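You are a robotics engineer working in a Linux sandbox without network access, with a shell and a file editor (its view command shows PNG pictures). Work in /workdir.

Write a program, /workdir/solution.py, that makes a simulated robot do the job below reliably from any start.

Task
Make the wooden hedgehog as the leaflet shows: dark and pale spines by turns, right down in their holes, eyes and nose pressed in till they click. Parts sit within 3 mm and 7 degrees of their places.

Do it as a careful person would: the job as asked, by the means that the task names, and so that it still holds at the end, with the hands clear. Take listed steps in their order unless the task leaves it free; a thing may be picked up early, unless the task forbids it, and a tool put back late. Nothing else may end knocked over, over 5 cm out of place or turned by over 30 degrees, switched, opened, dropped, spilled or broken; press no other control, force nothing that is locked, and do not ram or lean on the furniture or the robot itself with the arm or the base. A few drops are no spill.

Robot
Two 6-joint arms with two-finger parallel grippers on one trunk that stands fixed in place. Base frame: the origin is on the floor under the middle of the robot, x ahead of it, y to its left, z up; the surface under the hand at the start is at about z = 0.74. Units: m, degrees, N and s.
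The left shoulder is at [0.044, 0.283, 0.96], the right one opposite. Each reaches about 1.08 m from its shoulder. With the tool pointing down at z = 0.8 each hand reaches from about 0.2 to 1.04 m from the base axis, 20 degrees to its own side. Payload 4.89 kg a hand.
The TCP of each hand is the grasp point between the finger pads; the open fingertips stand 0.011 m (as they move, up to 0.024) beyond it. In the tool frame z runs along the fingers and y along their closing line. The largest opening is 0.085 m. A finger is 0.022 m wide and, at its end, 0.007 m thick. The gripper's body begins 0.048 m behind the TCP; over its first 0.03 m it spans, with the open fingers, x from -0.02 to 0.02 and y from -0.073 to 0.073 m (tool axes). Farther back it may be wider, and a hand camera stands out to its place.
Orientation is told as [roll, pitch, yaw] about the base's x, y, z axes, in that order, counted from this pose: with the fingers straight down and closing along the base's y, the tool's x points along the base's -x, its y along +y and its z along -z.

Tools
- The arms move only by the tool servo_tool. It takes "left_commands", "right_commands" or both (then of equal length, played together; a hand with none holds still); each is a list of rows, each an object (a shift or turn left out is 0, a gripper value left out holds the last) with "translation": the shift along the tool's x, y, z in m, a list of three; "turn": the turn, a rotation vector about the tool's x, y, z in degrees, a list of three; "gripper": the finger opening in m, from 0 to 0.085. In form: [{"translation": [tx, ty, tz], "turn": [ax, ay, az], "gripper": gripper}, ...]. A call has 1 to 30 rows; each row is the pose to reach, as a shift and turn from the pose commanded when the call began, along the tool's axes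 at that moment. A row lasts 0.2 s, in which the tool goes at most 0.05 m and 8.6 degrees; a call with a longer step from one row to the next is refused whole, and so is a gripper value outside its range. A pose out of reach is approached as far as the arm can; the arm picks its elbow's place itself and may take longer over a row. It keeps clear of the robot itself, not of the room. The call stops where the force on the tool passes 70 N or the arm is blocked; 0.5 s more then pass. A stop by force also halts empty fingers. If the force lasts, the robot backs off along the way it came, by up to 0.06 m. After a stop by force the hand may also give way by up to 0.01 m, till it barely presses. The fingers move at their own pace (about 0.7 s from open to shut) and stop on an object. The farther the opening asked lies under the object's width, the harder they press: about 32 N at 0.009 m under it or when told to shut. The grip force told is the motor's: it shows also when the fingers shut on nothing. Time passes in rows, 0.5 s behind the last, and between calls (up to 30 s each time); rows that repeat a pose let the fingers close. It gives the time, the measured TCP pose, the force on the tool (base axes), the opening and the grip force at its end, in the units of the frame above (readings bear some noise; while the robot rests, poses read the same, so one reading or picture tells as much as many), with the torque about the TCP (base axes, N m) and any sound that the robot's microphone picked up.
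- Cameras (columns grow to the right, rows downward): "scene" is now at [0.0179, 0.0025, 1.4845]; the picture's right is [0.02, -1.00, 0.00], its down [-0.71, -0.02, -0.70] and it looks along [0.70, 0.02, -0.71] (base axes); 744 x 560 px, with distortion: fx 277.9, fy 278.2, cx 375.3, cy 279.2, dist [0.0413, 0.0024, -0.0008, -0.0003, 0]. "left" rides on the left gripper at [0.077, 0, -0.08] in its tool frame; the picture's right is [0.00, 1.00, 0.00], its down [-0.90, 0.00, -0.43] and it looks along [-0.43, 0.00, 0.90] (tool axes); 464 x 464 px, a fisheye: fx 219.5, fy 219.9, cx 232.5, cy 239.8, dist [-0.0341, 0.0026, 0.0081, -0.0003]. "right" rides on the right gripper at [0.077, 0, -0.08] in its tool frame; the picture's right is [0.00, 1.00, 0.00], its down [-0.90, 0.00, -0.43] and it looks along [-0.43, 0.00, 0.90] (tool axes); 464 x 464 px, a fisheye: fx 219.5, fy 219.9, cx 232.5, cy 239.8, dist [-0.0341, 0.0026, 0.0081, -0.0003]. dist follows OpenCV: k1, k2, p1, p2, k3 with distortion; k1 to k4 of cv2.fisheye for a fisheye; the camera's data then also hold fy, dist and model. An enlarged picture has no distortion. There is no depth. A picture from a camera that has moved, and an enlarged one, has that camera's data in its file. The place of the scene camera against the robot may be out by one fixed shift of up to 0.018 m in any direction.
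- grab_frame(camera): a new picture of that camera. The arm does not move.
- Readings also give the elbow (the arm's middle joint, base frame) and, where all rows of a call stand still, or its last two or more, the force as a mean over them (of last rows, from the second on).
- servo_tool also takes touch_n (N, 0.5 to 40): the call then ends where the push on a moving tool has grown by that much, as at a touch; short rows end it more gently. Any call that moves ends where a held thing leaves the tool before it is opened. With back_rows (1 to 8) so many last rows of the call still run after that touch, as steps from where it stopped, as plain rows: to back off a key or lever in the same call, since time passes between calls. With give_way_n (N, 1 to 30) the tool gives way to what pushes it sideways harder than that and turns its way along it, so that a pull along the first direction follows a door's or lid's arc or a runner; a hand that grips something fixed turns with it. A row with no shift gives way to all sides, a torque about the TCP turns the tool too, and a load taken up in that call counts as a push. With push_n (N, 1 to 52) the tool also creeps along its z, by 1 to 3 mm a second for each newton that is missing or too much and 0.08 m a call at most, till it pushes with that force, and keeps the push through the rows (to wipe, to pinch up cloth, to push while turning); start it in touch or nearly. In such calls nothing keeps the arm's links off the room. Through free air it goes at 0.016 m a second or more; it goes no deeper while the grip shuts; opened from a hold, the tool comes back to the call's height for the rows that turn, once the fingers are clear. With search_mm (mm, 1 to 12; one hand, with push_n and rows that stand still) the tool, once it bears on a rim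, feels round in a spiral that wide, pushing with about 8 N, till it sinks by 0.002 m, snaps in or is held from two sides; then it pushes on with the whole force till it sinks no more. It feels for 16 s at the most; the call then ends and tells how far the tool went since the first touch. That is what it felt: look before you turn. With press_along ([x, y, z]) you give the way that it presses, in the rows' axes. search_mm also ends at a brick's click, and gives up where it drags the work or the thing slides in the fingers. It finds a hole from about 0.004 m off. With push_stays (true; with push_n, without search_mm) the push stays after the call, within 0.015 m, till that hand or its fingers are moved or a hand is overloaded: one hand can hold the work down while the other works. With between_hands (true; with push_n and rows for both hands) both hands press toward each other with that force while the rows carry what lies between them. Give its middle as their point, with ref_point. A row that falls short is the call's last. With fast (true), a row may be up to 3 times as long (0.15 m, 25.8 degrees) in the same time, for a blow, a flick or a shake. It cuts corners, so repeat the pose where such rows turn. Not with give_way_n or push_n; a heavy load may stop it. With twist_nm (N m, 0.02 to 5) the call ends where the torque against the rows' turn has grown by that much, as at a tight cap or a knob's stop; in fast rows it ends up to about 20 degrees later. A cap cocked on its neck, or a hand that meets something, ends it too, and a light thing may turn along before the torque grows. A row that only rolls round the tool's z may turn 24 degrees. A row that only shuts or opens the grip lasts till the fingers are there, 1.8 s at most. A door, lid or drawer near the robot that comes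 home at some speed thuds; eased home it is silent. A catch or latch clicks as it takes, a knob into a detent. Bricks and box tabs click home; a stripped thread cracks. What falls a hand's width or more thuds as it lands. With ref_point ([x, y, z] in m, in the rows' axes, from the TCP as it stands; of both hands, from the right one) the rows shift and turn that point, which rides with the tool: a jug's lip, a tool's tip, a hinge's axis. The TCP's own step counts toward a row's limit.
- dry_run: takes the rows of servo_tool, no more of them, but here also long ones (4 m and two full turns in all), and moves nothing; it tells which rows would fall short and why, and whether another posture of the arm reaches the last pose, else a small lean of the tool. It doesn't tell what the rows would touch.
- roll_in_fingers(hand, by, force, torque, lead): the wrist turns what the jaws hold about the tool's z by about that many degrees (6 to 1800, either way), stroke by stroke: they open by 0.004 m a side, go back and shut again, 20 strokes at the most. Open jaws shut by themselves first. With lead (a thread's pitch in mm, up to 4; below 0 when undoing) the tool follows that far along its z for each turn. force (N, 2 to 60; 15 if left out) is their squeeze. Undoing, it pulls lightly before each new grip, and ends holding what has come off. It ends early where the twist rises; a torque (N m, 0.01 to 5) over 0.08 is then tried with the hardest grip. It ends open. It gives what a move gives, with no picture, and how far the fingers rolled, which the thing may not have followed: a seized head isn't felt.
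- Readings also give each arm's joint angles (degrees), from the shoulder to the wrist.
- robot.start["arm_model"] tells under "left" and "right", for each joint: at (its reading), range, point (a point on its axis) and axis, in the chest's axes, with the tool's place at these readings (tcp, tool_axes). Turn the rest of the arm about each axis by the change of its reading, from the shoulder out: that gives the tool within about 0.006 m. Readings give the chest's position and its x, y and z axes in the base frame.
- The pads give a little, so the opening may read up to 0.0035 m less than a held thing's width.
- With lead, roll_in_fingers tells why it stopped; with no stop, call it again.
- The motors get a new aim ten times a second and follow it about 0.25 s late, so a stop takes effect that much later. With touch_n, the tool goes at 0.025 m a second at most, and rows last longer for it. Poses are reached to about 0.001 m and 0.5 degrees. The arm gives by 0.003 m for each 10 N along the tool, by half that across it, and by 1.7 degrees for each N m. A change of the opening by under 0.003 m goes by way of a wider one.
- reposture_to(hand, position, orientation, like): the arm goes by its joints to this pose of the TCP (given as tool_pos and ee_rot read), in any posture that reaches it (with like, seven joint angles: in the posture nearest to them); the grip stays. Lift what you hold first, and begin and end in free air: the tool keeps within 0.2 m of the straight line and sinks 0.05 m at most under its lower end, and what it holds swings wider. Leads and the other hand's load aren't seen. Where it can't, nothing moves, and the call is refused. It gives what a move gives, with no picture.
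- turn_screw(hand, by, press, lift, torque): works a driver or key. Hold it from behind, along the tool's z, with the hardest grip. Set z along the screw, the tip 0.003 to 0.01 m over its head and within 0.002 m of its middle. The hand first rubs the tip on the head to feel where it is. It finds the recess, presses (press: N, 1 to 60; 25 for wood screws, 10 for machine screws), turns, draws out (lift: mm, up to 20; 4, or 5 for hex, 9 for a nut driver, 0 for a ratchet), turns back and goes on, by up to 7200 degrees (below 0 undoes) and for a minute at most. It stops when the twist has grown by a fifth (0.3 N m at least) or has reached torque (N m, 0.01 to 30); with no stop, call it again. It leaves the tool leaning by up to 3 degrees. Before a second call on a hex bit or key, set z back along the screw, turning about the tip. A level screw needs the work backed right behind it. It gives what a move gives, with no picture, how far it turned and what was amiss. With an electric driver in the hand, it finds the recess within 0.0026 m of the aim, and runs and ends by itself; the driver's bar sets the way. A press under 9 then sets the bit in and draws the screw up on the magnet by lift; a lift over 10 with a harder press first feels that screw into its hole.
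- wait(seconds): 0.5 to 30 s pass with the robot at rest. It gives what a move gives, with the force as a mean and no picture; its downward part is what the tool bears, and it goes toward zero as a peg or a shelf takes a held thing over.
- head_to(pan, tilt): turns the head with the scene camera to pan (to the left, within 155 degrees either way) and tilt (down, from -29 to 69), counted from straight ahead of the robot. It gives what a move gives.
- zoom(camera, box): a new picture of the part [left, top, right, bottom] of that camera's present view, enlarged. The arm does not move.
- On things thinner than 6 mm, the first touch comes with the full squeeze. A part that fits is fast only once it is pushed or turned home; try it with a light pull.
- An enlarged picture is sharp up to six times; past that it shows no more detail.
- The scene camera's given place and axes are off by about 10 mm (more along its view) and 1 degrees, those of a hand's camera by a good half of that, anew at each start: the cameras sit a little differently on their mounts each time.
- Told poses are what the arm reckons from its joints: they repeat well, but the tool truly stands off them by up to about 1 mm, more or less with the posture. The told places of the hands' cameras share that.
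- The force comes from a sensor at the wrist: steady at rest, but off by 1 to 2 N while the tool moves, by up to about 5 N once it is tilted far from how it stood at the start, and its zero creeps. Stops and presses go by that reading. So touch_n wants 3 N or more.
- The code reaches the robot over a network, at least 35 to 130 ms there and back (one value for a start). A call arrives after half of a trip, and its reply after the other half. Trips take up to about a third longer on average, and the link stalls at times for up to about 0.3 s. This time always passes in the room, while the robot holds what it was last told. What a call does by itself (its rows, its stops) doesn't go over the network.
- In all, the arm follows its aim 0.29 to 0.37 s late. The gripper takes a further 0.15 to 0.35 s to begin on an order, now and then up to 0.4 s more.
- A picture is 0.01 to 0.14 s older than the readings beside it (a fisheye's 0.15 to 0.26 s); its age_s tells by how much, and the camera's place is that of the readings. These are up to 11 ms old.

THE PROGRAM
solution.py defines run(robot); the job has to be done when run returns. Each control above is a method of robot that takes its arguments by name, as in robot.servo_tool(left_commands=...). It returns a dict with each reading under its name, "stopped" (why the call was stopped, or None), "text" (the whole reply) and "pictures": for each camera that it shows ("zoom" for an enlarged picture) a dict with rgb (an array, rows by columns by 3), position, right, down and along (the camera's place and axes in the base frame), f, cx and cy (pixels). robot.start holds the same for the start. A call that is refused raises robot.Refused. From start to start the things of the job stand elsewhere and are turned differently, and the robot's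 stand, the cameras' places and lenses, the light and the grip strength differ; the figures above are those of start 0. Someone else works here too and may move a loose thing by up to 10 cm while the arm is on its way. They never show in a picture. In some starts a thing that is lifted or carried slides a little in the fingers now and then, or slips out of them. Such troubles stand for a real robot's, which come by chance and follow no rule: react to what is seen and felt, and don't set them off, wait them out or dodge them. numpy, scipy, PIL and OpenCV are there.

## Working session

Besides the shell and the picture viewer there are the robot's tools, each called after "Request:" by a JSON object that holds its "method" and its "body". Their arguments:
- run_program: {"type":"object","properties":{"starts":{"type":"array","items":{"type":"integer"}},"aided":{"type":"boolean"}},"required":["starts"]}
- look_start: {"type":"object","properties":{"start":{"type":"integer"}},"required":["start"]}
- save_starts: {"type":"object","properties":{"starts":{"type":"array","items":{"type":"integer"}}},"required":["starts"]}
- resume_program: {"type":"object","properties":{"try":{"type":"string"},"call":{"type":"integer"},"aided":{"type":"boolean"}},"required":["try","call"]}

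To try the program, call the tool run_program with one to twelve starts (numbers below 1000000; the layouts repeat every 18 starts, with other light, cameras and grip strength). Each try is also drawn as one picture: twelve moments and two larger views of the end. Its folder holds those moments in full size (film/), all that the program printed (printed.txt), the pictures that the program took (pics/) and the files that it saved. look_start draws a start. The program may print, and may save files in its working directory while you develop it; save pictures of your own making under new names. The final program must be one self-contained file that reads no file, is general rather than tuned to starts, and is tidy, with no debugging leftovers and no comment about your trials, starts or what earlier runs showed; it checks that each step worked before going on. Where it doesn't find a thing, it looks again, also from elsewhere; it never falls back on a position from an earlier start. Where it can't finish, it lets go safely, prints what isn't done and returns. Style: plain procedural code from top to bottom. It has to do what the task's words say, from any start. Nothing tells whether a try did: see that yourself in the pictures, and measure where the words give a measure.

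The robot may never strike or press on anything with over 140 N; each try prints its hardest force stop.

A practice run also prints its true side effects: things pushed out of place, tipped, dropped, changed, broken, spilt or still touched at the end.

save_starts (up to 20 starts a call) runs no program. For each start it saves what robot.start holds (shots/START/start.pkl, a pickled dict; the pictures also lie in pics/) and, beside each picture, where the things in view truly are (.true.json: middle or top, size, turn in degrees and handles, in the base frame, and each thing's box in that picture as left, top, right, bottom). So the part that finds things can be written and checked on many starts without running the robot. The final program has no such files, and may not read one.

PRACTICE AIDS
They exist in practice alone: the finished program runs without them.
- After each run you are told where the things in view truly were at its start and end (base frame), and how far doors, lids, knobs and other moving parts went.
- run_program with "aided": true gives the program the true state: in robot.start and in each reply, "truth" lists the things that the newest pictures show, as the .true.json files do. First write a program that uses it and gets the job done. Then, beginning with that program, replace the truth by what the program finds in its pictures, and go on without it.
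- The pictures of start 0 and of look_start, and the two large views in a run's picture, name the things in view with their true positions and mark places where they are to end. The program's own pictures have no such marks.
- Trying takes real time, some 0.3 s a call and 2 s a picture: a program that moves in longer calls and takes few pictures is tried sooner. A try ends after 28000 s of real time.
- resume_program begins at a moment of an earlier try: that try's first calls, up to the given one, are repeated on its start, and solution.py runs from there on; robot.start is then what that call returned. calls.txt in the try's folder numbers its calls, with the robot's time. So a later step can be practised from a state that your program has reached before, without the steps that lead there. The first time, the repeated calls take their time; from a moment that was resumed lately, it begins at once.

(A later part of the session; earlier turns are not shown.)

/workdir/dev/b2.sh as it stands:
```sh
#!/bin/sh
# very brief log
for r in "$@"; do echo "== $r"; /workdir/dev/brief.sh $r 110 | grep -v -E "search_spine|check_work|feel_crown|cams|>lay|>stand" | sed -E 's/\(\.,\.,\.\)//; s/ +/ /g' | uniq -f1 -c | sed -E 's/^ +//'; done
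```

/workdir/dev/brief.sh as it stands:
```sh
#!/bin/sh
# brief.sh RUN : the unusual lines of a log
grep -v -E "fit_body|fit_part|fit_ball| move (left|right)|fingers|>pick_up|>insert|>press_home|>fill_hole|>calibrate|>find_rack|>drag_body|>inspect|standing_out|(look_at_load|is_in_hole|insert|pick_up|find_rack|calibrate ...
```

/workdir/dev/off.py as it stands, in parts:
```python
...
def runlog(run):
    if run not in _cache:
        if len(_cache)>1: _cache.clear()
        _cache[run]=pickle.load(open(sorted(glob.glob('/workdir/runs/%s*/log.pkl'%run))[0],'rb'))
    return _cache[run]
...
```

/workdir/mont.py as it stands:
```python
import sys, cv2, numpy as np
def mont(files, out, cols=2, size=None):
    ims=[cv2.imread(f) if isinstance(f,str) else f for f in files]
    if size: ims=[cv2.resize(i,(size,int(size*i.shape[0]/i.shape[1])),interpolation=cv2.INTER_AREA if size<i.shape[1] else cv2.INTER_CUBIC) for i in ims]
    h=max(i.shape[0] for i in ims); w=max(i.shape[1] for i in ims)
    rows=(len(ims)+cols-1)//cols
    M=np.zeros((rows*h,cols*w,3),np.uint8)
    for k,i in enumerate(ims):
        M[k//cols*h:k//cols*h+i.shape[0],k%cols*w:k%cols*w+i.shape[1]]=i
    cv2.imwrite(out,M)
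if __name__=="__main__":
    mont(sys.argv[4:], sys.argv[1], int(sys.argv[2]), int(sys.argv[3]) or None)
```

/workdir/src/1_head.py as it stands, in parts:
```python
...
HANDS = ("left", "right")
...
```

Request:
{"method": "run_program", "body": {"starts": [108,109,111,114,115,116,117,118,119,121,122,125], "aided": true}}

```text
start 108: the program ran to its end; ended at 631 s after 382 calls; force stops 0; side effects: none; picture: runs/023_start108/film.png
truly, at the start (base frame, m): hedgehog body middle [0.754, -0.083, 0.77], turned 164.0 degrees; walnut spine middle [0.74, 0.195, 0.782], turned -90.0 degrees; maple spine middle [0.74, -0.175, 0.782], turned -90.0 degrees; walnut spine middle [0.74, 0.155, 0.782], turned -90.0 degrees; maple spine middle [0.74, -0.215, 0.782], turned -90.0 degrees; walnut spine middle [0.782, 0.195, 0.782], turned -90.0 degrees; maple spine middle [0.782, -0.175, 0.782], turned -90.0 degrees; walnut spine middle [0.782, 0.155, 0.782], turned -90.0 degrees; maple spine middle [0.782, -0.215, 0.782], turned -90.0 degrees; walnut spine middle [0.824, 0.195, 0.782], turned -90.0 degrees; maple spine middle [0.824, -0.175, 0.782], turned -90.0 degrees; walnut spine middle [0.824, 0.155, 0.782], turned -90.0 degrees; maple spine middle [0.824, -0.215, 0.782], turned -90.0 degrees; glass eye middle [0.609, 0.201, 0.75], turned -90.0 degrees; glass eye middle [0.655, 0.234, 0.75], turned -125.0 degrees; glass nose middle [0.625, -0.123, 0.752], turned -25.0 degrees
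truly, at the end (base frame, m): hedgehog body middle [0.71, -0.068, 0.77], turned 156.0 degrees; walnut spine middle [0.728, -0.044, 0.813], turned -31.0 degrees; maple spine middle [0.677, -0.091, 0.815], turned -67.0 degrees; walnut spine middle [0.705, -0.098, 0.813], turned -67.0 degrees; maple spine middle [0.718, -0.071, 0.819], turned -119.0 degrees; walnut spine middle [0.691, -0.059, 0.823], turned -65.0 degrees; maple spine middle [0.663, -0.048, 0.819], turned -123.0 degrees; walnut spine middle [0.652, -0.078, 0.812], turned -59.0 degrees; maple spine middle [0.704, -0.028, 0.815], turned 171.0 degrees; walnut spine middle [0.678, -0.019, 0.812], turned -113.0 degrees; maple spine middle [0.654, -0.015, 0.802], turned -172.0 degrees; walnut spine middle [0.64, -0.038, 0.807], turned -99.0 degrees; maple spine middle [0.633, -0.063, 0.802], turned -108.0 degrees; glass eye middle [0.74, -0.095, 0.777], turned -158.0 degrees; glass eye middle [0.75, -0.072, 0.777], turned -63.0 degrees; glass nose middle [0.773, -0.096, 0.769], turned -69.0 degrees
The hedgehog is built.
END filled 15 views 142 robot 631s real 854s

start 109: the program ran to its end; ended at 959 s after 558 calls; force stops 0; side effects: none; picture: runs/023_start109/film.png
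truly, at the start (base frame, m): hedgehog body middle [0.812, 0.041, 0.77], turned -85.0 degrees; walnut spine middle [0.79, 0.245, 0.782], turned -90.0 degrees; maple spine middle [0.79, -0.125, 0.782], turned -90.0 degrees; walnut spine middle [0.79, 0.205, 0.782], turned -90.0 degrees; maple spine middle [0.79, -0.165, 0.782], turned -90.0 degrees; walnut spine middle [0.832, 0.245, 0.782], turned -90.0 degrees; maple spine middle [0.832, -0.125, 0.782], turned -90.0 degrees; walnut spine middle [0.832, 0.205, 0.782], turned -90.0 degrees; maple spine middle [0.832, -0.165, 0.782], turned -90.0 degrees; walnut spine middle [0.874, 0.245, 0.782], turned -90.0 degrees; maple spine middle [0.874, -0.125, 0.782], turned -90.0 degrees; walnut spine middle [0.874, 0.205, 0.782], turned -90.0 degrees; maple spine middle [0.874, -0.165, 0.782], turned -90.0 degrees; glass eye middle [0.704, 0.267, 0.75], turned 161.0 degrees; glass eye middle [0.672, 0.257, 0.75], turned 156.0 degrees; glass nose middle [0.689, -0.044, 0.752], turned -6.0 degrees
truly, at the end (base frame, m): hedgehog body middle [0.751, -0.031, 0.77], turned 148.0 degrees; walnut spine middle [0.742, -0.06, 0.813], turned -52.0 degrees; maple spine middle [0.715, -0.048, 0.815], turned -92.0 degrees; walnut spine middle [0.773, -0.01, 0.813], turned -49.0 degrees; maple spine middle [0.758, -0.036, 0.819], turned -121.0 degrees; walnut spine middle [0.732, -0.019, 0.823], turned -74.0 degrees; maple spine middle [0.707, -0.004, 0.819], turned -136.0 degrees; walnut spine middle [0.692, -0.032, 0.812], turned -67.0 degrees; maple spine middle [0.751, 0.009, 0.815], turned 170.0 degrees; walnut spine middle [0.726, 0.023, 0.812], turned -128.0 degrees; maple spine middle [0.675, -0.014, 0.802], turned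 -97.0 degrees; walnut spine middle [0.686, 0.009, 0.807], turned -109.0 degrees; maple spine middle [0.703, 0.031, 0.802], turned -13.0 degrees; glass eye middle [0.79, -0.041, 0.777], turned -59.0 degrees; glass eye middle [0.777, -0.062, 0.777], turned -76.0 degrees; glass nose middle [0.809, -0.067, 0.769], turned 133.0 degrees
The hedgehog is built.
END filled 15 views 195 robot 959s real 1376s

start 111: the program ran to its end; ended at 1043 s after 537 calls; force stops 0; side effects: none; picture: runs/023_start111/film.png
truly, at the start (base frame, m): hedgehog body middle [0.773, -0.095, 0.77], turned 3.0 degrees; walnut spine middle [0.74, 0.145, 0.782], turned -90.0 degrees; maple spine middle [0.74, -0.225, 0.782], turned -90.0 degrees; walnut spine middle [0.74, 0.105, 0.782], turned -90.0 degrees; maple spine middle [0.74, -0.265, 0.782], turned -90.0 degrees; walnut spine middle [0.782, 0.145, 0.782], turned -90.0 degrees; maple spine middle [0.782, -0.225, 0.782], turned -90.0 degrees; walnut spine middle [0.782, 0.105, 0.782], turned -90.0 degrees; maple spine middle [0.782, -0.265, 0.782], turned -90.0 degrees; walnut spine middle [0.824, 0.145, 0.782], turned -90.0 degrees; maple spine middle [0.824, -0.225, 0.782], turned -90.0 degrees; walnut spine middle [0.824, 0.105, 0.782], turned -90.0 degrees; maple spine middle [0.824, -0.265, 0.782], turned -90.0 degrees; glass eye middle [0.65, 0.121, 0.75], turned -132.0 degrees; glass eye middle [0.694, 0.062, 0.75], turned 99.0 degrees; glass nose middle [0.661, -0.134, 0.752], turned -74.0 degrees
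truly, at the end (base frame, m): hedgehog body middle [0.795, -0.103, 0.77], turned -175.0 degrees; walnut spine middle [0.8, -0.073, 0.813], turned -146.0 degrees; maple spine middle [0.777, -0.139, 0.815], turned -70.0 degrees; walnut spine middle [0.805, -0.131, 0.813], turned -59.0 degrees; maple spine middle [0.804, -0.102, 0.819], turned -106.0 degrees; walnut spine middle [0.774, -0.105, 0.823], turned -61.0 degrees; maple spine middle [0.744, -0.107, 0.819], turned -68.0 degrees; walnut spine middle [0.749, -0.14, 0.812], turned -68.0 degrees; maple spine middle [0.771, -0.07, 0.815], turned -161.0 degrees; walnut spine middle [0.744, -0.075, 0.812], turned -87.0 degrees; maple spine middle [0.72, -0.083, 0.802], turned -146.0 degrees; walnut spine middle [0.719, -0.109, 0.807], turned -71.0 degrees; maple spine middle [0.724, -0.135, 0.802], turned -75.0 degrees; glass eye middle [0.834, -0.112, 0.777], turned 37.0 degrees; glass eye middle [0.832, -0.087, 0.777], turned -114.0 degrees; glass nose middle [0.863, -0.097, 0.769], turned 63.0 degrees
The hedgehog is built.
END filled 15 views 178 robot 1043s real 1447s

start 114: the program ran to its end; ended at 798 s after 427 calls; force stops 0; side effects: none; picture: runs/023_start114/film.png
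truly, at the start (base frame, m): hedgehog body middle [0.79, -0.019, 0.77], turned 34.0 degrees; walnut spine middle [0.79, 0.195, 0.782], turned -90.0 degrees; maple spine middle [0.79, -0.175, 0.782], turned -90.0 degrees; walnut spine middle [0.79, 0.155, 0.782], turned -90.0 degrees; maple spine middle [0.79, -0.215, 0.782], turned -90.0 degrees; walnut spine middle [0.832, 0.195, 0.782], turned -90.0 degrees; maple spine middle [0.832, -0.175, 0.782], turned -90.0 degrees; walnut spine middle [0.832, 0.155, 0.782], turned -90.0 degrees; maple spine middle [0.832, -0.215, 0.782], turned -90.0 degrees; walnut spine middle [0.874, 0.195, 0.782], turned -90.0 degrees; maple spine middle [0.874, -0.175, 0.782], turned -90.0 degrees; walnut spine middle [0.874, 0.155, 0.782], turned -90.0 degrees; maple spine middle [0.874, -0.215, 0.782], turned -90.0 degrees; glass nose middle [0.712, -0.132, 0.752], turned -46.0 degrees; bog oak bowl middle [0.742, -0.314, 0.78], turned -94.0 degrees; olive bowl middle [0.747, -0.384, 0.78], turned -98.0 degrees
truly, at the end (base frame, m): hedgehog body middle [0.742, 0.058, 0.77], turned -167.0 degrees; walnut spine middle [0.756, 0.031, 0.813], turned -96.0 degrees; maple spine middle [0.729, 0.02, 0.815], turned -57.0 degrees; walnut spine middle [0.742, 0.088, 0.813], turned -133.0 degrees; maple spine middle [0.75, 0.06, 0.819], turned -94.0 degrees; walnut spine middle [0.721, 0.053, 0.823], turned -35.0 degrees; maple spine middle [0.692, 0.046, 0.819], turned -94.0 degrees; walnut spine middle [0.702, 0.015, 0.812], turned -26.0 degrees; maple spine middle [0.713, 0.087, 0.815], turned -152.0 degrees; walnut spine middle [0.687, 0.078, 0.812], turned -80.0 degrees; maple spine middle [0.665, 0.067, 0.802], turned -135.0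 degrees; walnut spine middle [0.668, 0.04, 0.807], turned -61.0 degrees; maple spine middle [0.677, 0.015, 0.802], turned -68.0 degrees; glass eye middle [0.776, 0.079, 0.777], turned -92.0 degrees; glass eye middle [0.782, 0.055, 0.777], turned 126.0 degrees; glass nose middle [0.808, 0.074, 0.769], turned -172.0 degrees
The hedgehog is built.
END filled 15 views 151 robot 798s real 1100s

start 115: the program ran to its end; ended at 774 s after 413 calls; force stops 0; side effects: none; picture: runs/023_start115/film.png
truly, at the start (base frame, m): hedgehog body middle [0.757, 0.012, 0.77], turned -160.0 degrees; walnut spine middle [0.79, 0.195, 0.782], turned -90.0 degrees; maple spine middle [0.79, -0.175, 0.782], turned -90.0 degrees; walnut spine middle [0.79, 0.155, 0.782], turned -90.0 degrees; maple spine middle [0.79, -0.215, 0.782], turned -90.0 degrees; walnut spine middle [0.832, 0.195, 0.782], turned -90.0 degrees; maple spine middle [0.832, -0.175, 0.782], turned -90.0 degrees; walnut spine middle [0.832, 0.155, 0.782], turned -90.0 degrees; maple spine middle [0.832, -0.215, 0.782], turned -90.0 degrees; walnut spine middle [0.874, 0.195, 0.782], turned -90.0 degrees; maple spine middle [0.874, -0.175, 0.782], turned -90.0 degrees; walnut spine middle [0.874, 0.155, 0.782], turned -90.0 degrees; maple spine middle [0.874, -0.215, 0.782], turned -90.0 degrees; glass eye middle [0.71, 0.198, 0.75], turned -21.0 degrees; glass eye middle [0.68, 0.25, 0.75], turned 128.0 degrees; glass nose middle [0.75, -0.14, 0.752], turned 157.0 degrees
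truly, at the end (base frame, m): hedgehog body middle [0.685, -0.055, 0.77], turned 91.0 degrees; walnut spine middle [0.656, -0.063, 0.813], turned -44.0 degrees; maple spine middle [0.651, -0.035, 0.815], turned -156.0 degrees; walnut spine middle [0.715, -0.062, 0.813], turned -84.0 degrees; maple spine middle [0.685, -0.064, 0.819], turned -118.0 degrees; walnut spine middle [0.685, -0.034, 0.823], turned -118.0 degrees; maple spine middle [0.684, -0.004, 0.819], turned -34.0 degrees; walnut spine middle [0.652, -0.007, 0.812], turned -125.0 degrees; maple spine middle [0.719, -0.033, 0.815], turned -77.0 degrees; walnut spine middle [0.684, 0.02, 0.807], turned -154.0 degrees; maple spine middle [0.711, 0.018, 0.802], turned 162.0 degrees; walnut spine middle [0.717, -0.006, 0.812], turned -4.0 degrees; maple spine middle [0.657, 0.017, 0.802], turned -172.0 degrees; glass eye middle [0.699, -0.094, 0.777], turned 107.0 degrees; glass eye middle [0.674, -0.094, 0.777], turned 27.0 degrees; glass nose middle [0.687, -0.124, 0.769], turned -40.0 degrees
The hedgehog is built.
END filled 15 views 147 robot 774s real 1026s

start 116: the program ran to its end; ended at 840 s after 452 calls; force stops 0; side effects: none; picture: runs/023_start116/film.png
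truly, at the start (base frame, m): hedgehog body middle [0.835, -0.015, 0.77], turned -84.0 degrees; walnut spine middle [0.79, 0.195, 0.782], turned -90.0 degrees; maple spine middle [0.79, -0.175, 0.782], turned -90.0 degrees; walnut spine middle [0.79, 0.155, 0.782], turned -90.0 degrees; maple spine middle [0.79, -0.215, 0.782], turned -90.0 degrees; walnut spine middle [0.832, 0.195, 0.782], turned -90.0 degrees; maple spine middle [0.832, -0.175, 0.782], turned -90.0 degrees; walnut spine middle [0.832, 0.155, 0.782], turned -90.0 degrees; maple spine middle [0.832, -0.215, 0.782], turned -90.0 degrees; walnut spine middle [0.874, 0.195, 0.782], turned -90.0 degrees; maple spine middle [0.874, -0.175, 0.782], turned -90.0 degrees; walnut spine middle [0.874, 0.155, 0.782], turned -90.0 degrees; maple spine middle [0.874, -0.215, 0.782], turned -90.0 degrees; glass eye middle [0.676, 0.226, 0.75], turned 23.0 degrees; glass nose middle [0.665, -0.134, 0.752], turned -143.0 degrees; bog oak bowl middle [0.742, -0.314, 0.78], turned -94.0 degrees
truly, at the end (base frame, m): hedgehog body middle [0.75, -0.027, 0.77], turned 149.0 degrees; walnut spine middle [0.741, -0.055, 0.813], turned -53.0 degrees; maple spine middle [0.714, -0.045, 0.815], turned -102.0 degrees; walnut spine middle [0.771, -0.006, 0.813], turned -45.0 degrees; maple spine middle [0.757, -0.031, 0.819], turned -119.0 degrees; walnut spine middle [0.731, -0.016, 0.823], turned -71.0 degrees; maple spine middle [0.706, 0.0, 0.819], turned -131.0 degrees; walnut spine middle [0.691, -0.029, 0.812], turned -64.0 degrees; maple spine middle [0.749, 0.013, 0.815], turned 171.0 degrees; walnut spine middle [0.725, 0.026, 0.812], turned -125.0 degrees; maple spine middle [0.701, 0.033, 0.802], turned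 2.0 degrees; walnut spine middle [0.684, 0.012, 0.807], turned -106.0 degrees; maple spine middle [0.673, -0.012, 0.802], turned -109.0 degrees; glass eye middle [0.776, -0.057, 0.777], turned -163.0 degrees; glass eye middle [0.789, -0.036, 0.777], turned -132.0 degrees; glass nose middle [0.808, -0.062, 0.769], turned 1.0 degrees
The hedgehog is built.
END filled 15 views 156 robot 840s real 1144s

start 117: the program ran to its end; ended at 883 s after 480 calls; force stops 0; side effects: none; picture: runs/023_start117/film.png
truly, at the start (base frame, m): hedgehog body middle [0.772, -0.041, 0.77], turned -79.0 degrees; walnut spine middle [0.74, 0.145, 0.782], turned -90.0 degrees; maple spine middle [0.74, -0.225, 0.782], turned -90.0 degrees; walnut spine middle [0.74, 0.105, 0.782], turned -90.0 degrees; maple spine middle [0.74, -0.265, 0.782], turned -90.0 degrees; walnut spine middle [0.782, 0.145, 0.782], turned -90.0 degrees; maple spine middle [0.782, -0.225, 0.782], turned -90.0 degrees; walnut spine middle [0.782, 0.105, 0.782], turned -90.0 degrees; maple spine middle [0.782, -0.265, 0.782], turned -90.0 degrees; walnut spine middle [0.824, 0.145, 0.782], turned -90.0 degrees; maple spine middle [0.824, -0.225, 0.782], turned -90.0 degrees; walnut spine middle [0.824, 0.105, 0.782], turned -90.0 degrees; maple spine middle [0.824, -0.265, 0.782], turned -90.0 degrees; glass eye middle [0.667, 0.0, 0.75], turned -164.0 degrees; glass nose middle [0.673, -0.307, 0.752], turned -103.0 degrees; bog oak bowl middle [0.692, -0.364, 0.78], turned -94.0 degrees
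truly, at the end (base frame, m): hedgehog body middle [0.772, -0.041, 0.77], turned -79.0 degrees; walnut spine middle [0.8, -0.028, 0.813], turned -63.0 degrees; maple spine middle [0.809, -0.055, 0.815], turned -74.0 degrees; walnut spine middle [0.741, -0.039, 0.813], turned -66.0 degrees; maple spine middle [0.77, -0.032, 0.819], turned -122.0 degrees; walnut spine middle [0.776, -0.062, 0.823], turned -101.0 degrees; maple spine middle [0.781, -0.091, 0.819], turned -24.0 degrees; walnut spine middle [0.813, -0.083, 0.812], turned -41.0 degrees; maple spine middle [0.742, -0.068, 0.815], turned -65.0 degrees; walnut spine middle [0.749, -0.095, 0.812], turned 6.0 degrees; maple spine middle [0.812, -0.108, 0.802], turned -156.0 degrees; walnut spine middle [0.786, -0.115, 0.807], turned -45.0 degrees; maple spine middle [0.76, -0.118, 0.802], turned -47.0 degrees; glass eye middle [0.696, 0.145, 0.761], turned -90.0 degrees; glass eye middle [0.777, -0.001, 0.777], turned -117.0 degrees; glass nose middle [0.759, 0.026, 0.769], turned -97.0 degrees
Not done: part 2 (eye) is not in its hole
END filled 14 views 193 robot 883s real 1133s

start 118: the program ran to its end; ended at 725 s after 418 calls; force stops 0; side effects: none; picture: runs/023_start118/film.png
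truly, at the start (base frame, m): hedgehog body middle [0.716, -0.021, 0.77], turned -100.0 degrees; walnut spine middle [0.74, 0.195, 0.782], turned -90.0 degrees; maple spine middle [0.74, -0.175, 0.782], turned -90.0 degrees; walnut spine middle [0.74, 0.155, 0.782], turned -90.0 degrees; maple spine middle [0.74, -0.215, 0.782], turned -90.0 degrees; walnut spine middle [0.782, 0.195, 0.782], turned -90.0 degrees; maple spine middle [0.782, -0.175, 0.782], turned -90.0 degrees; walnut spine middle [0.782, 0.155, 0.782], turned -90.0 degrees; maple spine middle [0.782, -0.215, 0.782], turned -90.0 degrees; walnut spine middle [0.824, 0.195, 0.782], turned -90.0 degrees; maple spine middle [0.824, -0.175, 0.782], turned -90.0 degrees; walnut spine middle [0.824, 0.155, 0.782], turned -90.0 degrees; maple spine middle [0.824, -0.215, 0.782], turned -90.0 degrees; glass eye middle [0.629, 0.183, 0.75], turned -177.0 degrees; glass eye middle [0.7, 0.123, 0.745], turned 7.0 degrees; glass nose middle [0.623, -0.148, 0.752], turned -138.0 degrees
truly, at the end (base frame, m): hedgehog body middle [0.688, -0.062, 0.77], turned 150.0 degrees; walnut spine middle [0.679, -0.091, 0.813], turned -143.0 degrees; maple spine middle [0.652, -0.081, 0.815], turned -104.0 degrees; walnut spine middle [0.709, -0.041, 0.813], turned -28.0 degrees; maple spine middle [0.695, -0.067, 0.819], turned -120.0 degrees; walnut spine middle [0.669, -0.051, 0.823], turned -70.0 degrees; maple spine middle [0.643, -0.036, 0.819], turned -131.0 degrees; walnut spine middle [0.629, -0.065, 0.812], turned -65.0 degrees; maple spine middle [0.687, -0.022, 0.815], turned 167.0 degrees; walnut spine middle [0.662, -0.01, 0.812], turned -127.0 degrees; maple spine middle [0.638, -0.002, 0.802],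 turned 3.0 degrees; walnut spine middle [0.622, -0.024, 0.807], turned -107.0 degrees; maple spine middle [0.611, -0.048, 0.802], turned -108.0 degrees; glass eye middle [0.727, -0.071, 0.777], turned 15.0 degrees; glass eye middle [0.714, -0.092, 0.777], turned -86.0 degrees; glass nose middle [0.747, -0.097, 0.769], turned 152.0 degrees
The hedgehog is built.
END filled 15 views 149 robot 725s real 964s

start 119: the program ran to its end; ended at 679 s after 389 calls; force stops 0; side effects: none; picture: runs/023_start119/film.png
truly, at the start (base frame, m): hedgehog body middle [0.723, 0.004, 0.77], turned -32.0 degrees; walnut spine middle [0.74, 0.195, 0.782], turned -90.0 degrees; maple spine middle [0.74, -0.175, 0.782], turned -90.0 degrees; walnut spine middle [0.74, 0.155, 0.782], turned -90.0 degrees; maple spine middle [0.74, -0.215, 0.782], turned -90.0 degrees; walnut spine middle [0.782, 0.195, 0.782], turned -90.0 degrees; maple spine middle [0.782, -0.175, 0.782], turned -90.0 degrees; walnut spine middle [0.782, 0.155, 0.782], turned -90.0 degrees; maple spine middle [0.782, -0.215, 0.782], turned -90.0 degrees; walnut spine middle [0.824, 0.195, 0.782], turned -90.0 degrees; maple spine middle [0.824, -0.175, 0.782], turned -90.0 degrees; walnut spine middle [0.824, 0.155, 0.782], turned -90.0 degrees; maple spine middle [0.824, -0.215, 0.782], turned -90.0 degrees; glass eye middle [0.623, 0.226, 0.75], turned 8.0 degrees; glass eye middle [0.676, 0.273, 0.75], turned 118.0 degrees; glass nose middle [0.628, -0.117, 0.752], turned -32.0 degrees
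truly, at the end (base frame, m): hedgehog body middle [0.707, -0.023, 0.77], turned 165.0 degrees; walnut spine middle [0.707, -0.053, 0.813], turned -130.0 degrees; maple spine middle [0.678, -0.051, 0.815], turned -88.0 degrees; walnut spine middle [0.722, 0.004, 0.813], turned -163.0 degrees; maple spine middle [0.716, -0.025, 0.819], turned -120.0 degrees; walnut spine middle [0.687, -0.017, 0.823], turned -55.0 degrees; maple spine middle [0.658, -0.009, 0.819], turned -116.0 degrees; walnut spine middle [0.652, -0.041, 0.812], turned -49.0 degrees; maple spine middle [0.696, 0.016, 0.815], turned 179.0 degrees; walnut spine middle [0.669, 0.021, 0.812], turned -111.0 degrees; maple spine middle [0.644, 0.022, 0.802], turned -163.0 degrees; walnut spine middle [0.634, -0.003, 0.807], turned -92.0 degrees; maple spine middle [0.63, -0.029, 0.802], turned -94.0 degrees; glass eye middle [0.748, -0.021, 0.777], turned -137.0 degrees; glass eye middle [0.741, -0.045, 0.777], turned -92.0 degrees; glass nose middle [0.773, -0.04, 0.769], turned 104.0 degrees
The hedgehog is built.
END filled 15 views 143 robot 679s real 896s

start 121: the program ran to its end; ended at 996 s after 490 calls; force stops 0; side effects: none; picture: runs/023_start121/film.png
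truly, at the start (base frame, m): hedgehog body middle [0.831, -0.107, 0.77], turned -111.0 degrees; walnut spine middle [0.79, 0.145, 0.782], turned -90.0 degrees; maple spine middle [0.79, -0.225, 0.782], turned -90.0 degrees; walnut spine middle [0.79, 0.105, 0.782], turned -90.0 degrees; maple spine middle [0.79, -0.265, 0.782], turned -90.0 degrees; walnut spine middle [0.832, 0.145, 0.782], turned -90.0 degrees; maple spine middle [0.832, -0.225, 0.782], turned -90.0 degrees; walnut spine middle [0.832, 0.105, 0.782], turned -90.0 degrees; maple spine middle [0.832, -0.265, 0.782], turned -90.0 degrees; walnut spine middle [0.874, 0.145, 0.782], turned -90.0 degrees; maple spine middle [0.874, -0.225, 0.782], turned -90.0 degrees; walnut spine middle [0.874, 0.105, 0.782], turned -90.0 degrees; maple spine middle [0.874, -0.265, 0.782], turned -90.0 degrees; glass eye middle [0.656, 0.141, 0.75], turned -144.0 degrees; glass eye middle [0.76, 0.223, 0.744], turned -143.0 degrees; glass nose middle [0.7, -0.174, 0.752], turned -127.0 degrees
truly, at the end (base frame, m): hedgehog body middle [0.736, -0.021, 0.77], turned 137.0 degrees; walnut spine middle [0.721, -0.048, 0.813], turned -40.0 degrees; maple spine middle [0.697, -0.032, 0.815], turned -106.0 degrees; walnut spine middle [0.761, -0.005, 0.813], turned -60.0 degrees; maple spine middle [0.742, -0.028, 0.819], turned -119.0 degrees; walnut spine middle [0.72, -0.007, 0.823], turned -81.0 degrees; maple spine middle [0.698, 0.013, 0.819], turned -138.0 degrees; walnut spine middle [0.678, -0.012, 0.812], turned -79.0 degrees; maple spine middle [0.744, 0.018, 0.815], turned -30.0 degrees; walnut spine middle [0.722, 0.036, 0.812], turned -133.0 degrees; maple spine middle [0.701, 0.048, 0.802], turned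 -10.0 degrees; walnut spine middle [0.68, 0.03, 0.807], turned -119.0 degrees; maple spine middle [0.664, 0.009, 0.802], turned -128.0 degrees; glass eye middle [0.772, -0.039, 0.777], turned 41.0 degrees; glass eye middle [0.755, -0.057, 0.777], turned -120.0 degrees; glass nose middle [0.786, -0.068, 0.769], turned 168.0 degrees
The hedgehog is built.
END filled 15 views 164 robot 996s real 1349s

start 122: the program ran to its end; ended at 702 s after 401 calls; force stops 0; side effects: none; picture: runs/023_start122/film.png
truly, at the start (base frame, m): hedgehog body middle [0.718, 0.004, 0.77], turned 132.0 degrees; walnut spine middle [0.74, 0.195, 0.782], turned -90.0 degrees; maple spine middle [0.74, -0.175, 0.782], turned -90.0 degrees; walnut spine middle [0.74, 0.155, 0.782], turned -90.0 degrees; maple spine middle [0.74, -0.215, 0.782], turned -90.0 degrees; walnut spine middle [0.782, 0.195, 0.782], turned -90.0 degrees; maple spine middle [0.782, -0.175, 0.782], turned -90.0 degrees; walnut spine middle [0.782, 0.155, 0.782], turned -90.0 degrees; maple spine middle [0.782, -0.215, 0.782], turned -90.0 degrees; walnut spine middle [0.824, 0.195, 0.782], turned -90.0 degrees; maple spine middle [0.824, -0.175, 0.782], turned -90.0 degrees; walnut spine middle [0.824, 0.155, 0.782], turned -90.0 degrees; maple spine middle [0.824, -0.215, 0.782], turned -90.0 degrees; glass eye middle [0.663, 0.243, 0.75], turned 83.0 degrees; glass eye middle [0.636, 0.159, 0.75], turned -168.0 degrees; glass nose middle [0.665, -0.266, 0.752], turned 61.0 degrees
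truly, at the end (base frame, m): hedgehog body middle [0.718, 0.004, 0.77], turned 132.0 degrees; walnut spine middle [0.701, -0.021, 0.813], turned -12.0 degrees; maple spine middle [0.679, -0.003, 0.815], turned -102.0 degrees; walnut spine middle [0.745, 0.018, 0.813], turned -57.0 degrees; maple spine middle [0.724, -0.003, 0.819], turned -119.0 degrees; walnut spine middle [0.704, 0.02, 0.823], turned -81.0 degrees; maple spine middle [0.684, 0.042, 0.819], turned -141.0 degrees; walnut spine middle [0.661, 0.019, 0.812], turned -84.0 degrees; maple spine middle [0.73, 0.042, 0.815], turned -36.0 degrees; walnut spine middle [0.71, 0.062, 0.812], turned -138.0 degrees; maple spine middle [0.689, 0.076, 0.802], turned -16.0 degrees; walnut spine middle [0.667, 0.06, 0.807], turned -123.0 degrees; maple spine middle [0.65, 0.041, 0.802], turned -128.0 degrees; glass eye middle [0.75, -0.019, 0.782], turned -4.0 degrees; glass eye middle [0.734, -0.033, 0.777], turned 133.0 degrees; glass nose middle [0.763, -0.048, 0.769], turned -58.0 degrees
Not done: part 2 (eye) is not in its hole
END filled 14 views 157 robot 702s real 962s

start 125: the program ran to its end; ended at 947 s after 490 calls; force stops 0; side effects: none; picture: runs/023_start125/film.png
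truly, at the start (base frame, m): hedgehog body middle [0.802, -0.078, 0.77], turned -156.0 degrees; walnut spine middle [0.79, 0.145, 0.782], turned -90.0 degrees; maple spine middle [0.79, -0.225, 0.782], turned -90.0 degrees; walnut spine middle [0.79, 0.105, 0.782], turned -90.0 degrees; maple spine middle [0.79, -0.265, 0.782], turned -90.0 degrees; walnut spine middle [0.832, 0.145, 0.782], turned -90.0 degrees; maple spine middle [0.832, -0.225, 0.782], turned -90.0 degrees; walnut spine middle [0.832, 0.105, 0.782], turned -90.0 degrees; maple spine middle [0.832, -0.265, 0.782], turned -90.0 degrees; walnut spine middle [0.874, 0.145, 0.782], turned -90.0 degrees; maple spine middle [0.874, -0.225, 0.782], turned -90.0 degrees; walnut spine middle [0.874, 0.105, 0.782], turned -90.0 degrees; maple spine middle [0.874, -0.265, 0.782], turned -90.0 degrees; glass eye middle [0.667, 0.145, 0.75], turned 33.0 degrees; glass eye middle [0.706, 0.105, 0.745], turned 176.0 degrees; glass nose middle [0.712, -0.243, 0.752], turned 91.0 degrees
truly, at the end (base frame, m): hedgehog body middle [0.744, -0.015, 0.77], turned 142.0 degrees; walnut spine middle [0.732, -0.043, 0.813], turned -30.0 degrees; maple spine middle [0.706, -0.029, 0.815], turned -107.0 degrees; walnut spine middle [0.768, 0.004, 0.813], turned -48.0 degrees; maple spine middle [0.751, -0.02, 0.819], turned -116.0 degrees; walnut spine middle [0.727, -0.002, 0.823], turned -75.0 degrees; maple spine middle [0.703, 0.016, 0.819], turned -137.0 degrees; walnut spine middle [0.685, -0.011, 0.812], turned -72.0 degrees; maple spine middle [0.748, 0.025, 0.815], turned -25.0 degrees; walnut spine middle [0.725, 0.04, 0.812], turned -100.0 degrees; maple spine middle [0.702, 0.05, 0.802], turned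 -2.0 degrees; walnut spine middle [0.684, 0.031, 0.807], turned -112.0 degrees; maple spine middle [0.669, 0.009, 0.802], turned -113.0 degrees; glass eye middle [0.782, -0.029, 0.777], turned -79.0 degrees; glass eye middle [0.767, -0.049, 0.777], turned -30.0 degrees; glass nose middle [0.798, -0.057, 0.769], turned -103.0 degrees
The hedgehog is built.
END filled 15 views 168 robot 947s real 1301s
```

```bash
cd /workdir; dev/b2.sh 023_start117 | cut -c1-130 | head -30; echo; awk '$1>=105 && $1<=215' runs/023_start122/log.txt | grep -v -E "fit_body" | cut -c1-200 | head -70
```

```text
== 023_start117
1  88 inspect_bead -> nose[673.5 -307.9 17.0][0.0 0.0]
1  101 inspect_bead -> eye[696.4 145.2 24.0][-0.0 -0.0]
1  112 inspect_bead -> eye[667.2 -0.6 14.0][0.0 0.0]
1  143 fill_hole -> False
1  164 inspect_bead -> eye[696.4 145.1 24.0][-0.0 -0.0]
1  164 fill_hole -> False
1  177 inspect_bead -> eye[696.4 145.2 24.0][-0.0 -0.0]
1  177 fill_hole -> False
1  188 pick_up -> False
1  200 inspect_bead -> nose[747.1 -319.4 8.0][-0.0 -0.0]
1  200 fill_hole -> False
1  211 inspect_bead -> nose[747.1 -319.3 8.0][-0.0 -0.0]
1  211 fill_hole -> False
1  223 inspect_bead -> nose[747.1 -319.2 8.0][-0.0 -0.0]
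1  223 fill_hole -> False
1  612 inspect_bead -> eye[696.4 145.0 24.0][-0.0 -0.0]
1  612 fill_hole -> False
1  627 inspect_bead -> eye[696.6 145.1 24.0][-0.0 -0.0]
1  627 fill_hole -> False
1  642 inspect_bead -> eye[696.3 145.1 24.0][-0.0 -0.0]
1  642 fill_hole -> False
1  661 inspect_bead -> nose[747.3 -319.2 8.0][-0.0 -0.0]
1  684 lay_down -> True
1  700 inspect_bead -> nose[669.4 21.2 8.0][72.8 -5.0]
1  727 lay_down -> True
1  739 inspect_bead -> nose[639.5 -321.3 8.0][37.5 47.8]
1  825 inspect_bead -> eye[696.4 144.9 24.0][-0.0 -0.0]
1  825 fill_hole -> False
1  841 inspect_bead -> eye[696.4 145.0 24.0][-0.0 -0.0]

 106    fit_ball (v21) (eye[636.5 159.7 14.0][0.0 0.0],0.96) by [0.4 0.2 0.0] ERR [0.5 0.7 0.0] tilt 0/0
 108    move left [642.2 157.3 35.2] R[-0.0 -0.1 -20.0] off [0.0 -0.3 0.2] 0.10 F [-0.6 0.1 0.8] w 22.40  
 109    fingers 0 -> 11.50 F [0.1 -0.4 0.6] 29.50 
 111   pick_up -> True
 111   >insert left 0
 115     fit_part (v24,v26) (eye[735.5 -32.2 68.0][3.9 1.1],0.78,0.58) by [-0.1 0.1 0.3] ERR [1.2 -0.3 0.0] tilt 4/2
 115    look_at_load left -> True
 119    move left [733.3 -40.7 65.0] R[3.7 0.4 -79.8] off [0.1 -0.3 -0.8] 0.27 F [0.1 -0.3 0.0] w 11.50  
 120    fingers 16.50 -> 16.80 F [-0.2 -0.4 0.6] 0.10 
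 122   insert -> True
 122     fit_ball (v27) (eye[734.4 -33.3 42.1][0.0 0.0],0.87) by [-0.0 -0.1 0.8] ERR [0.4 -0.3 -0.9] tilt 0/0
 122    standing_out (v27) 0 -> 0.79
 122   is_in_hole left 0 -> True
 122  fill_hole -> True
 122  >press_home 0
 128   fingers 0 -> 0.00 F [-0.2 -0.4 0.1] 24.20 
 132   move left [734.4 -32.7 70.1] R[0.0 -0.2 5.1] off [-0.0 0.2 3.3] 0.22 F [-1.5 0.8 8.6] w 0.00  heard: snap
 133  press_home -> True
 133  >fill_hole 1
 133   >pick_up left eye[663.5 243.3 14.0][0.0 0.0] -> eye[753.1 -16.1 45.4][0.0 0.0] geye[6.0 0.0 21.0][0.0 0.0] R[0.0 0.0 -50.0] m29.1
 136    fit_ball (v29) (eye[664.9 240.8 14.0][0.0 0.0],0.09) by [1.4 -2.6 0.0] ERR [44.9 13.8 2.0] tilt 0/180
 136   pick_up -> False
 140   find_body left -> True
 143   >inspect_bead left eye [620.3 227.5 10.0]
 148    fit_ball (v32,v33) (eye[620.8 227.5 5.2][0.0 0.0],0.92) by [0.2 0.0 -1.1] ERR [0.8 0.5 -8.8] tilt 0/180
 148   inspect_bead -> eye[620.8 227.5 6.0][-0.0 -0.0]
 148   >pick_up left eye[620.8 227.5 6.0][-0.0 -0.0] -> eye[658.7 -90.0 10.0][-45.0 0.0] geye[7.5 0.0 20.5][45.0 0.0] R[-0.0 -45.0 -20.0] m32.9
 152    fit_ball (v34) (eye[619.4 228.3 6.0][-0.0 -0.0],0.76) by [-1.4 0.8 0.0] ERR [-0.6 1.3 0.0] tilt 180/180
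 154    move left [611.2 231.8 26.0] R[-0.0 -44.9 -19.9] off [0.4 0.4 0.2] 0.14 F [0.8 -0.4 -1.7] w 22.40  
 156    fingers 0 -> 11.20 F [0.9 -0.3 -1.8] 29.90 
 158   pick_up -> True
 158   >lay_down left [666.2 -90.0 30.5] R[0.0 0.0 0.0]
 163    move left [666.4 -90.0 27.2] R[0.1 -0.1 0.0] off [0.2 -0.0 1.2] 0.14 F [-0.1 -0.6 1.6] w 11.20 stopped in row 8 (left hand): the force on the tool changed  
 165    fingers 16.50 -> 16.80 F [0.1 -0.3 0.7] 0.10 
 167   lay_down -> True
 170   find_body left -> True
 179   >inspect_bead right eye [668.9 -91.2 10.0]
 183    fit_ball (v37,v38) (eye[668.0 -91.7 6.0][0.0 0.0],0.96) by [-0.6 0.2 -1.6] ERR [-5.0 0.3 -3.0] tilt 0/79
 183   inspect_bead -> eye[668.0 -91.7 6.0][-73.8 10.7]
 183   >pick_up right eye[668.0 -91.7 6.0][-73.8 10.7] -> eye[753.1 -16.5 44.3][0.0 0.0] geye[-7.5 0.0 20.5][-28.0 0.0] R[-0.0 49.9 169.1] m21.7
 192    fit_ball (v39) (eye[668.0 -91.7 6.0][-73.8 10.7],0.96) by [0.1 -0.1 0.0] ERR [-1.1 -0.5 0.2] tilt 78/79
 194    move right [657.2 -89.2 24.6] R[0.1 49.9 168.8] off [-0.2 0.5 -0.3] 0.35 F [-0.7 1.1 4.1] w 22.10  
 195    fingers 0 -> 10.40 F [-1.4 1.2 4.8] 29.60 
 197   pick_up -> True
 197   >insert right 1
 202     fit_part (v42,v44) (eye[750.9 -18.3 65.9][-1.7 -13.2],0.85,0.67) by [-0.7 0.4 -0.5] ERR [0.0 -0.4 1.0] tilt 13/13
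 202    look_at_load right -> True
 203    move right [767.1 -20.5 81.6] R[6.8 -26.9 160.8] off [-2.3 -3.6 18.7] 7.42 F [-0.5 -0.5 -1.1] w 10.40 the arm fell short right hand out of reach, approached as far as the arm can: row 2 (row 2
 204    move right [764.8 -21.0 78.2] R[8.3 -26.5 160.1] off [-4.6 -4.0 6.3] 6.03 F [1.5 -1.1 -2.1] w 10.40 the arm fell short right hand out of reach, approached as far as the arm can: row 2 (row 2: 
 206    move right [764.3 -20.8 77.0] R[8.9 -26.1 159.8] off [-4.2 -4.1 14.1] 5.44 F [0.3 -0.5 -0.9] w 10.40 the arm fell short right hand out of reach, approached as far as the arm can: row 2 (row 2:
 207    move right [762.8 -21.3 75.4] R[9.8 -25.9 159.4] off [-5.7 -4.6 3.5] 4.62 F [0.4 -1.4 -1.3] w 10.40 the arm fell short right hand out of reach, approached as far as the arm can: row 1 (row 1: 
 208    move right [761.9 -21.1 74.7] R[10.3 -25.7 159.2] off [-5.8 -5.1 11.8] 4.16 F [-0.1 -0.1 -1.1] w 10.40  right hand out of reach, approached as far as the arm can: row 2 (row 2: joint 3 at its 
 209    fingers 16.50 -> 16.00 F [-0.3 0.0 -0.8] 0.00 
 211    move right [760.2 -23.3 102.4] R[10.1 -25.2 159.2] off [-7.5 -7.3 11.5] 4.36 F [0.6 -0.3 -0.7] w 16.00 the arm fell short 
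 211   insert -> True
 211     fit_ball (v45) (eye[752.0 -17.2 40.0][0.0 0.0],0.52) by [0.0 0.0 -1.6] ERR [3.0 1.8 -6.0] tilt 0/32
 211    standing_out (v45) 1 -> None
```

```bash
cd /workdir && awk '$1>=211 && $1<=275' runs/023_start122/log.txt | grep -v -E "fit_body" | cut -c1-200 | head -24; awk '$1>=202 && $1<=203' runs/023_start122/log.txt | grep "fell short" | cut -c100-400; grep -n -i "joint 3" runs/023_start122/calls.txt | head -2 | cut -c1-900; python3 - <<'E'
exec(open('/workdir/dev/off.py').read())
L=runlog('023_start122')
for i in range(39,46):
    r=L[i]['state']['reading']; print(i,L[i]['tag'],r['right_tool_pos'],r['right_ee_rot'],r['right_joint angles'])
import pickle
s=pickle.load(open('/workdir/shots/0/start.pkl','rb'))
for h in HANDS: print(h,s['arm_model'][h])
E
grep -l "fell short" runs/02[0-3]*/log.txt
```

```text
 211    move right [760.2 -23.3 102.4] R[10.1 -25.2 159.2] off [-7.5 -7.3 11.5] 4.36 F [0.6 -0.3 -0.7] w 16.00 the arm fell short 
 211   insert -> True
 211     fit_ball (v45) (eye[752.0 -17.2 40.0][0.0 0.0],0.52) by [0.0 0.0 -1.6] ERR [3.0 1.8 -6.0] tilt 0/32
 211    standing_out (v45) 1 -> None
 218     fit_ball (v46) (eye[751.9 -17.2 40.6][0.0 0.0],0.25) by [-0.0 0.0 -0.2] ERR [2.9 1.8 -5.4] tilt 0/32
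 218    standing_out (v46) 1 -> None
 222     fit_ball (v47) (eye[751.8 -16.9 39.8][0.0 0.0],0.17) by [-0.0 -0.0 -1.2] ERR [2.8 2.1 -6.2] tilt 0/32
 222    standing_out (v47) 1 -> None
 222   is_in_hole right 1 -> False
 226   find_body right -> True
 229   >inspect_bead right eye [752.3 -18.3 10.0]
 233    fit_ball (v50,v51) (eye[746.6 -20.4 45.0][0.0 0.0],0.93) by [-1.1 0.5 0.7] ERR [-2.4 -1.4 -1.0] tilt 0/32
 233   inspect_bead -> eye[746.6 -20.4 45.0][0.0 0.0]
 233  fill_hole -> False
 233  >fill_hole 1
 233  fill_hole -> False
 233  >fill_hole 1
 233  fill_hole -> False
 233  >fill_hole 2
 233   >pick_up right nose[664.0 -266.3 17.0][0.0 0.0] -> nose[762.7 -48.2 36.8][0.0 0.0] gnose[6.0 0.0 19.9][0.0 0.0] R[0.0 0.0 70.0] m32.7
 249    fit_ball (v52) (nose[664.5 -266.3 17.0][0.0 0.0],0.97) by [0.5 -0.0 0.0] ERR [-0.5 -0.3 0.5] tilt 0/0
 251    move right [666.9 -260.4 37.6] R[-0.0 0.1 70.0] off [0.4 0.3 0.7] 0.10 F [0.1 -0.7 1.1] w 26.40  
 253    fingers 0 -> 15.70 F [0.4 -0.9 1.3] 29.20 
 255   pick_up -> True
1] w 10.40 the arm fell short right hand out of reach, approached as far as the arm can: row 2 (row 2: joint 3 at its end (1 is at
39 second_look [0.6573, -0.0892, 0.7963] [0.1, 49.9, 168.8] [27.4, 47.6, 0.0, 109.8, 200.2, 118.6, -152.7]
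40 insert [0.7695, -0.0207, 0.8347] [0.3, -28.3, 164.0] [15.7, 73.1, 0.0, 15.9, 64.3, 75.9, -151.6]
41 insert [0.768, -0.0222, 0.8239] [0.3, -28.3, 164.0] [15.6, 72.2, 0.0, 19.4, 66.8, 75.9, -151.6]
42 look_at_load [0.768, -0.0222, 0.8239] [0.3, -28.3, 164.0] [15.6, 72.2, 0.0, 19.4, 66.8, 75.9, -151.6]
43 side_views [0.768, -0.0222, 0.8239] [0.3, -28.3, 164.0] [15.6, 72.2, 0.0, 19.4, 66.8, 75.9, -151.6]
44 side_views [0.768, -0.0222, 0.8239] [0.3, -28.3, 164.0] [15.6, 72.2, 0.0, 19.4, 66.8, 75.9, -151.6]
45 is_in_hole [0.7602, -0.0233, 0.843] [10.1, -25.2, 159.2] [17.8, 77.8, 0.0, 4.5, 56.1, 82.9, -145.4]
left {'at': [6.61, 14.48, 0.0, 89.34, 104.02, 89.97, 6.76], 'range': [[-170.0, 170.0], [-95.0, 112.0], [0.0, 0.0], [2.0, 164.0], [-66.0, 273.0], [-170.0, 170.0], [-175.0, 175.0]], 'point': [[0.06, 0.42, 0.0], [0.0441, 0.2829, 0.0], [0.0441, 0.2829, 0.0], [0.1648, 0.4008, 0.4115], [0.5429, 0.357, 0.3179], [0.5283, 0.2308, 0.3179], [0.6279, 0.2192, 0.2182]], 'axis': [[0.0, 0.0, -1.0], [0.1152, 0.9933, 0.0], [0.0, 0.0, 0.0], [0.1152, 0.9933, 0.0], [-0.1152, -0.9933, 0.0], [0.9933, -0.1152, 0.0034], [-0.0034, 0.0009, 1.0]], 'slides': [False, False, False, False, False, False, False], 'tcp': [0.6284, 0.2191, 0.0762], 'tool_axes': [[-1.0, -0.0026, -0.0034], [-0.0026, 1.0, -0.0009], [0.0034, -0.0009, -1.0]]}
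right {'at': [-8.55, 8.43, 0.0, 98.65, 107.18, 90.15, -8.6], 'range': [[-170.0, 170.0], [-95.0, 112.0], [0.0, 0.0], [2.0, 164.0], [-66.0, 273.0], [-170.0, 170.0], [-175.0, 175.0]], 'point': [[0.06, -0.42, 0.0], [0.0805, -0.2835, 0.0], [0.0805, -0.2835, 0.0], [0.1226, -0.4223, 0.4204], [0.4932, -0.4781, 0.3053], [0.5121, -0.3525, 0.3053], [0.6111, -0.3677, 0.2055]], 'axis': [[0.0, 0.0, 1.0], [0.1487, 0.9889, 0.0], [0.0, 0.0, 0.0], [0.1487, 0.9889, 0.0], [-0.1487, -0.9889, 0.0], [-0.9889, 0.1487, -0.0017], [0.0013, -0.0028, -1.0]], 'slides': [False, False, False, False, False, False, False], 'tcp': [0.6113, -0.3681, 0.0634], 'tool_axes': [[-1.0, -0.0007, -0.0013], [-0.0007, 1.0, -0.0028], [0.0013, -0.0028, -1.0]]}
runs/021_start1/log.txt
runs/021_start15/log.txt
runs/021_start2/log.txt
runs/021_start5/log.txt
runs/023_start108/log.txt
runs/023_start122/log.txt
```

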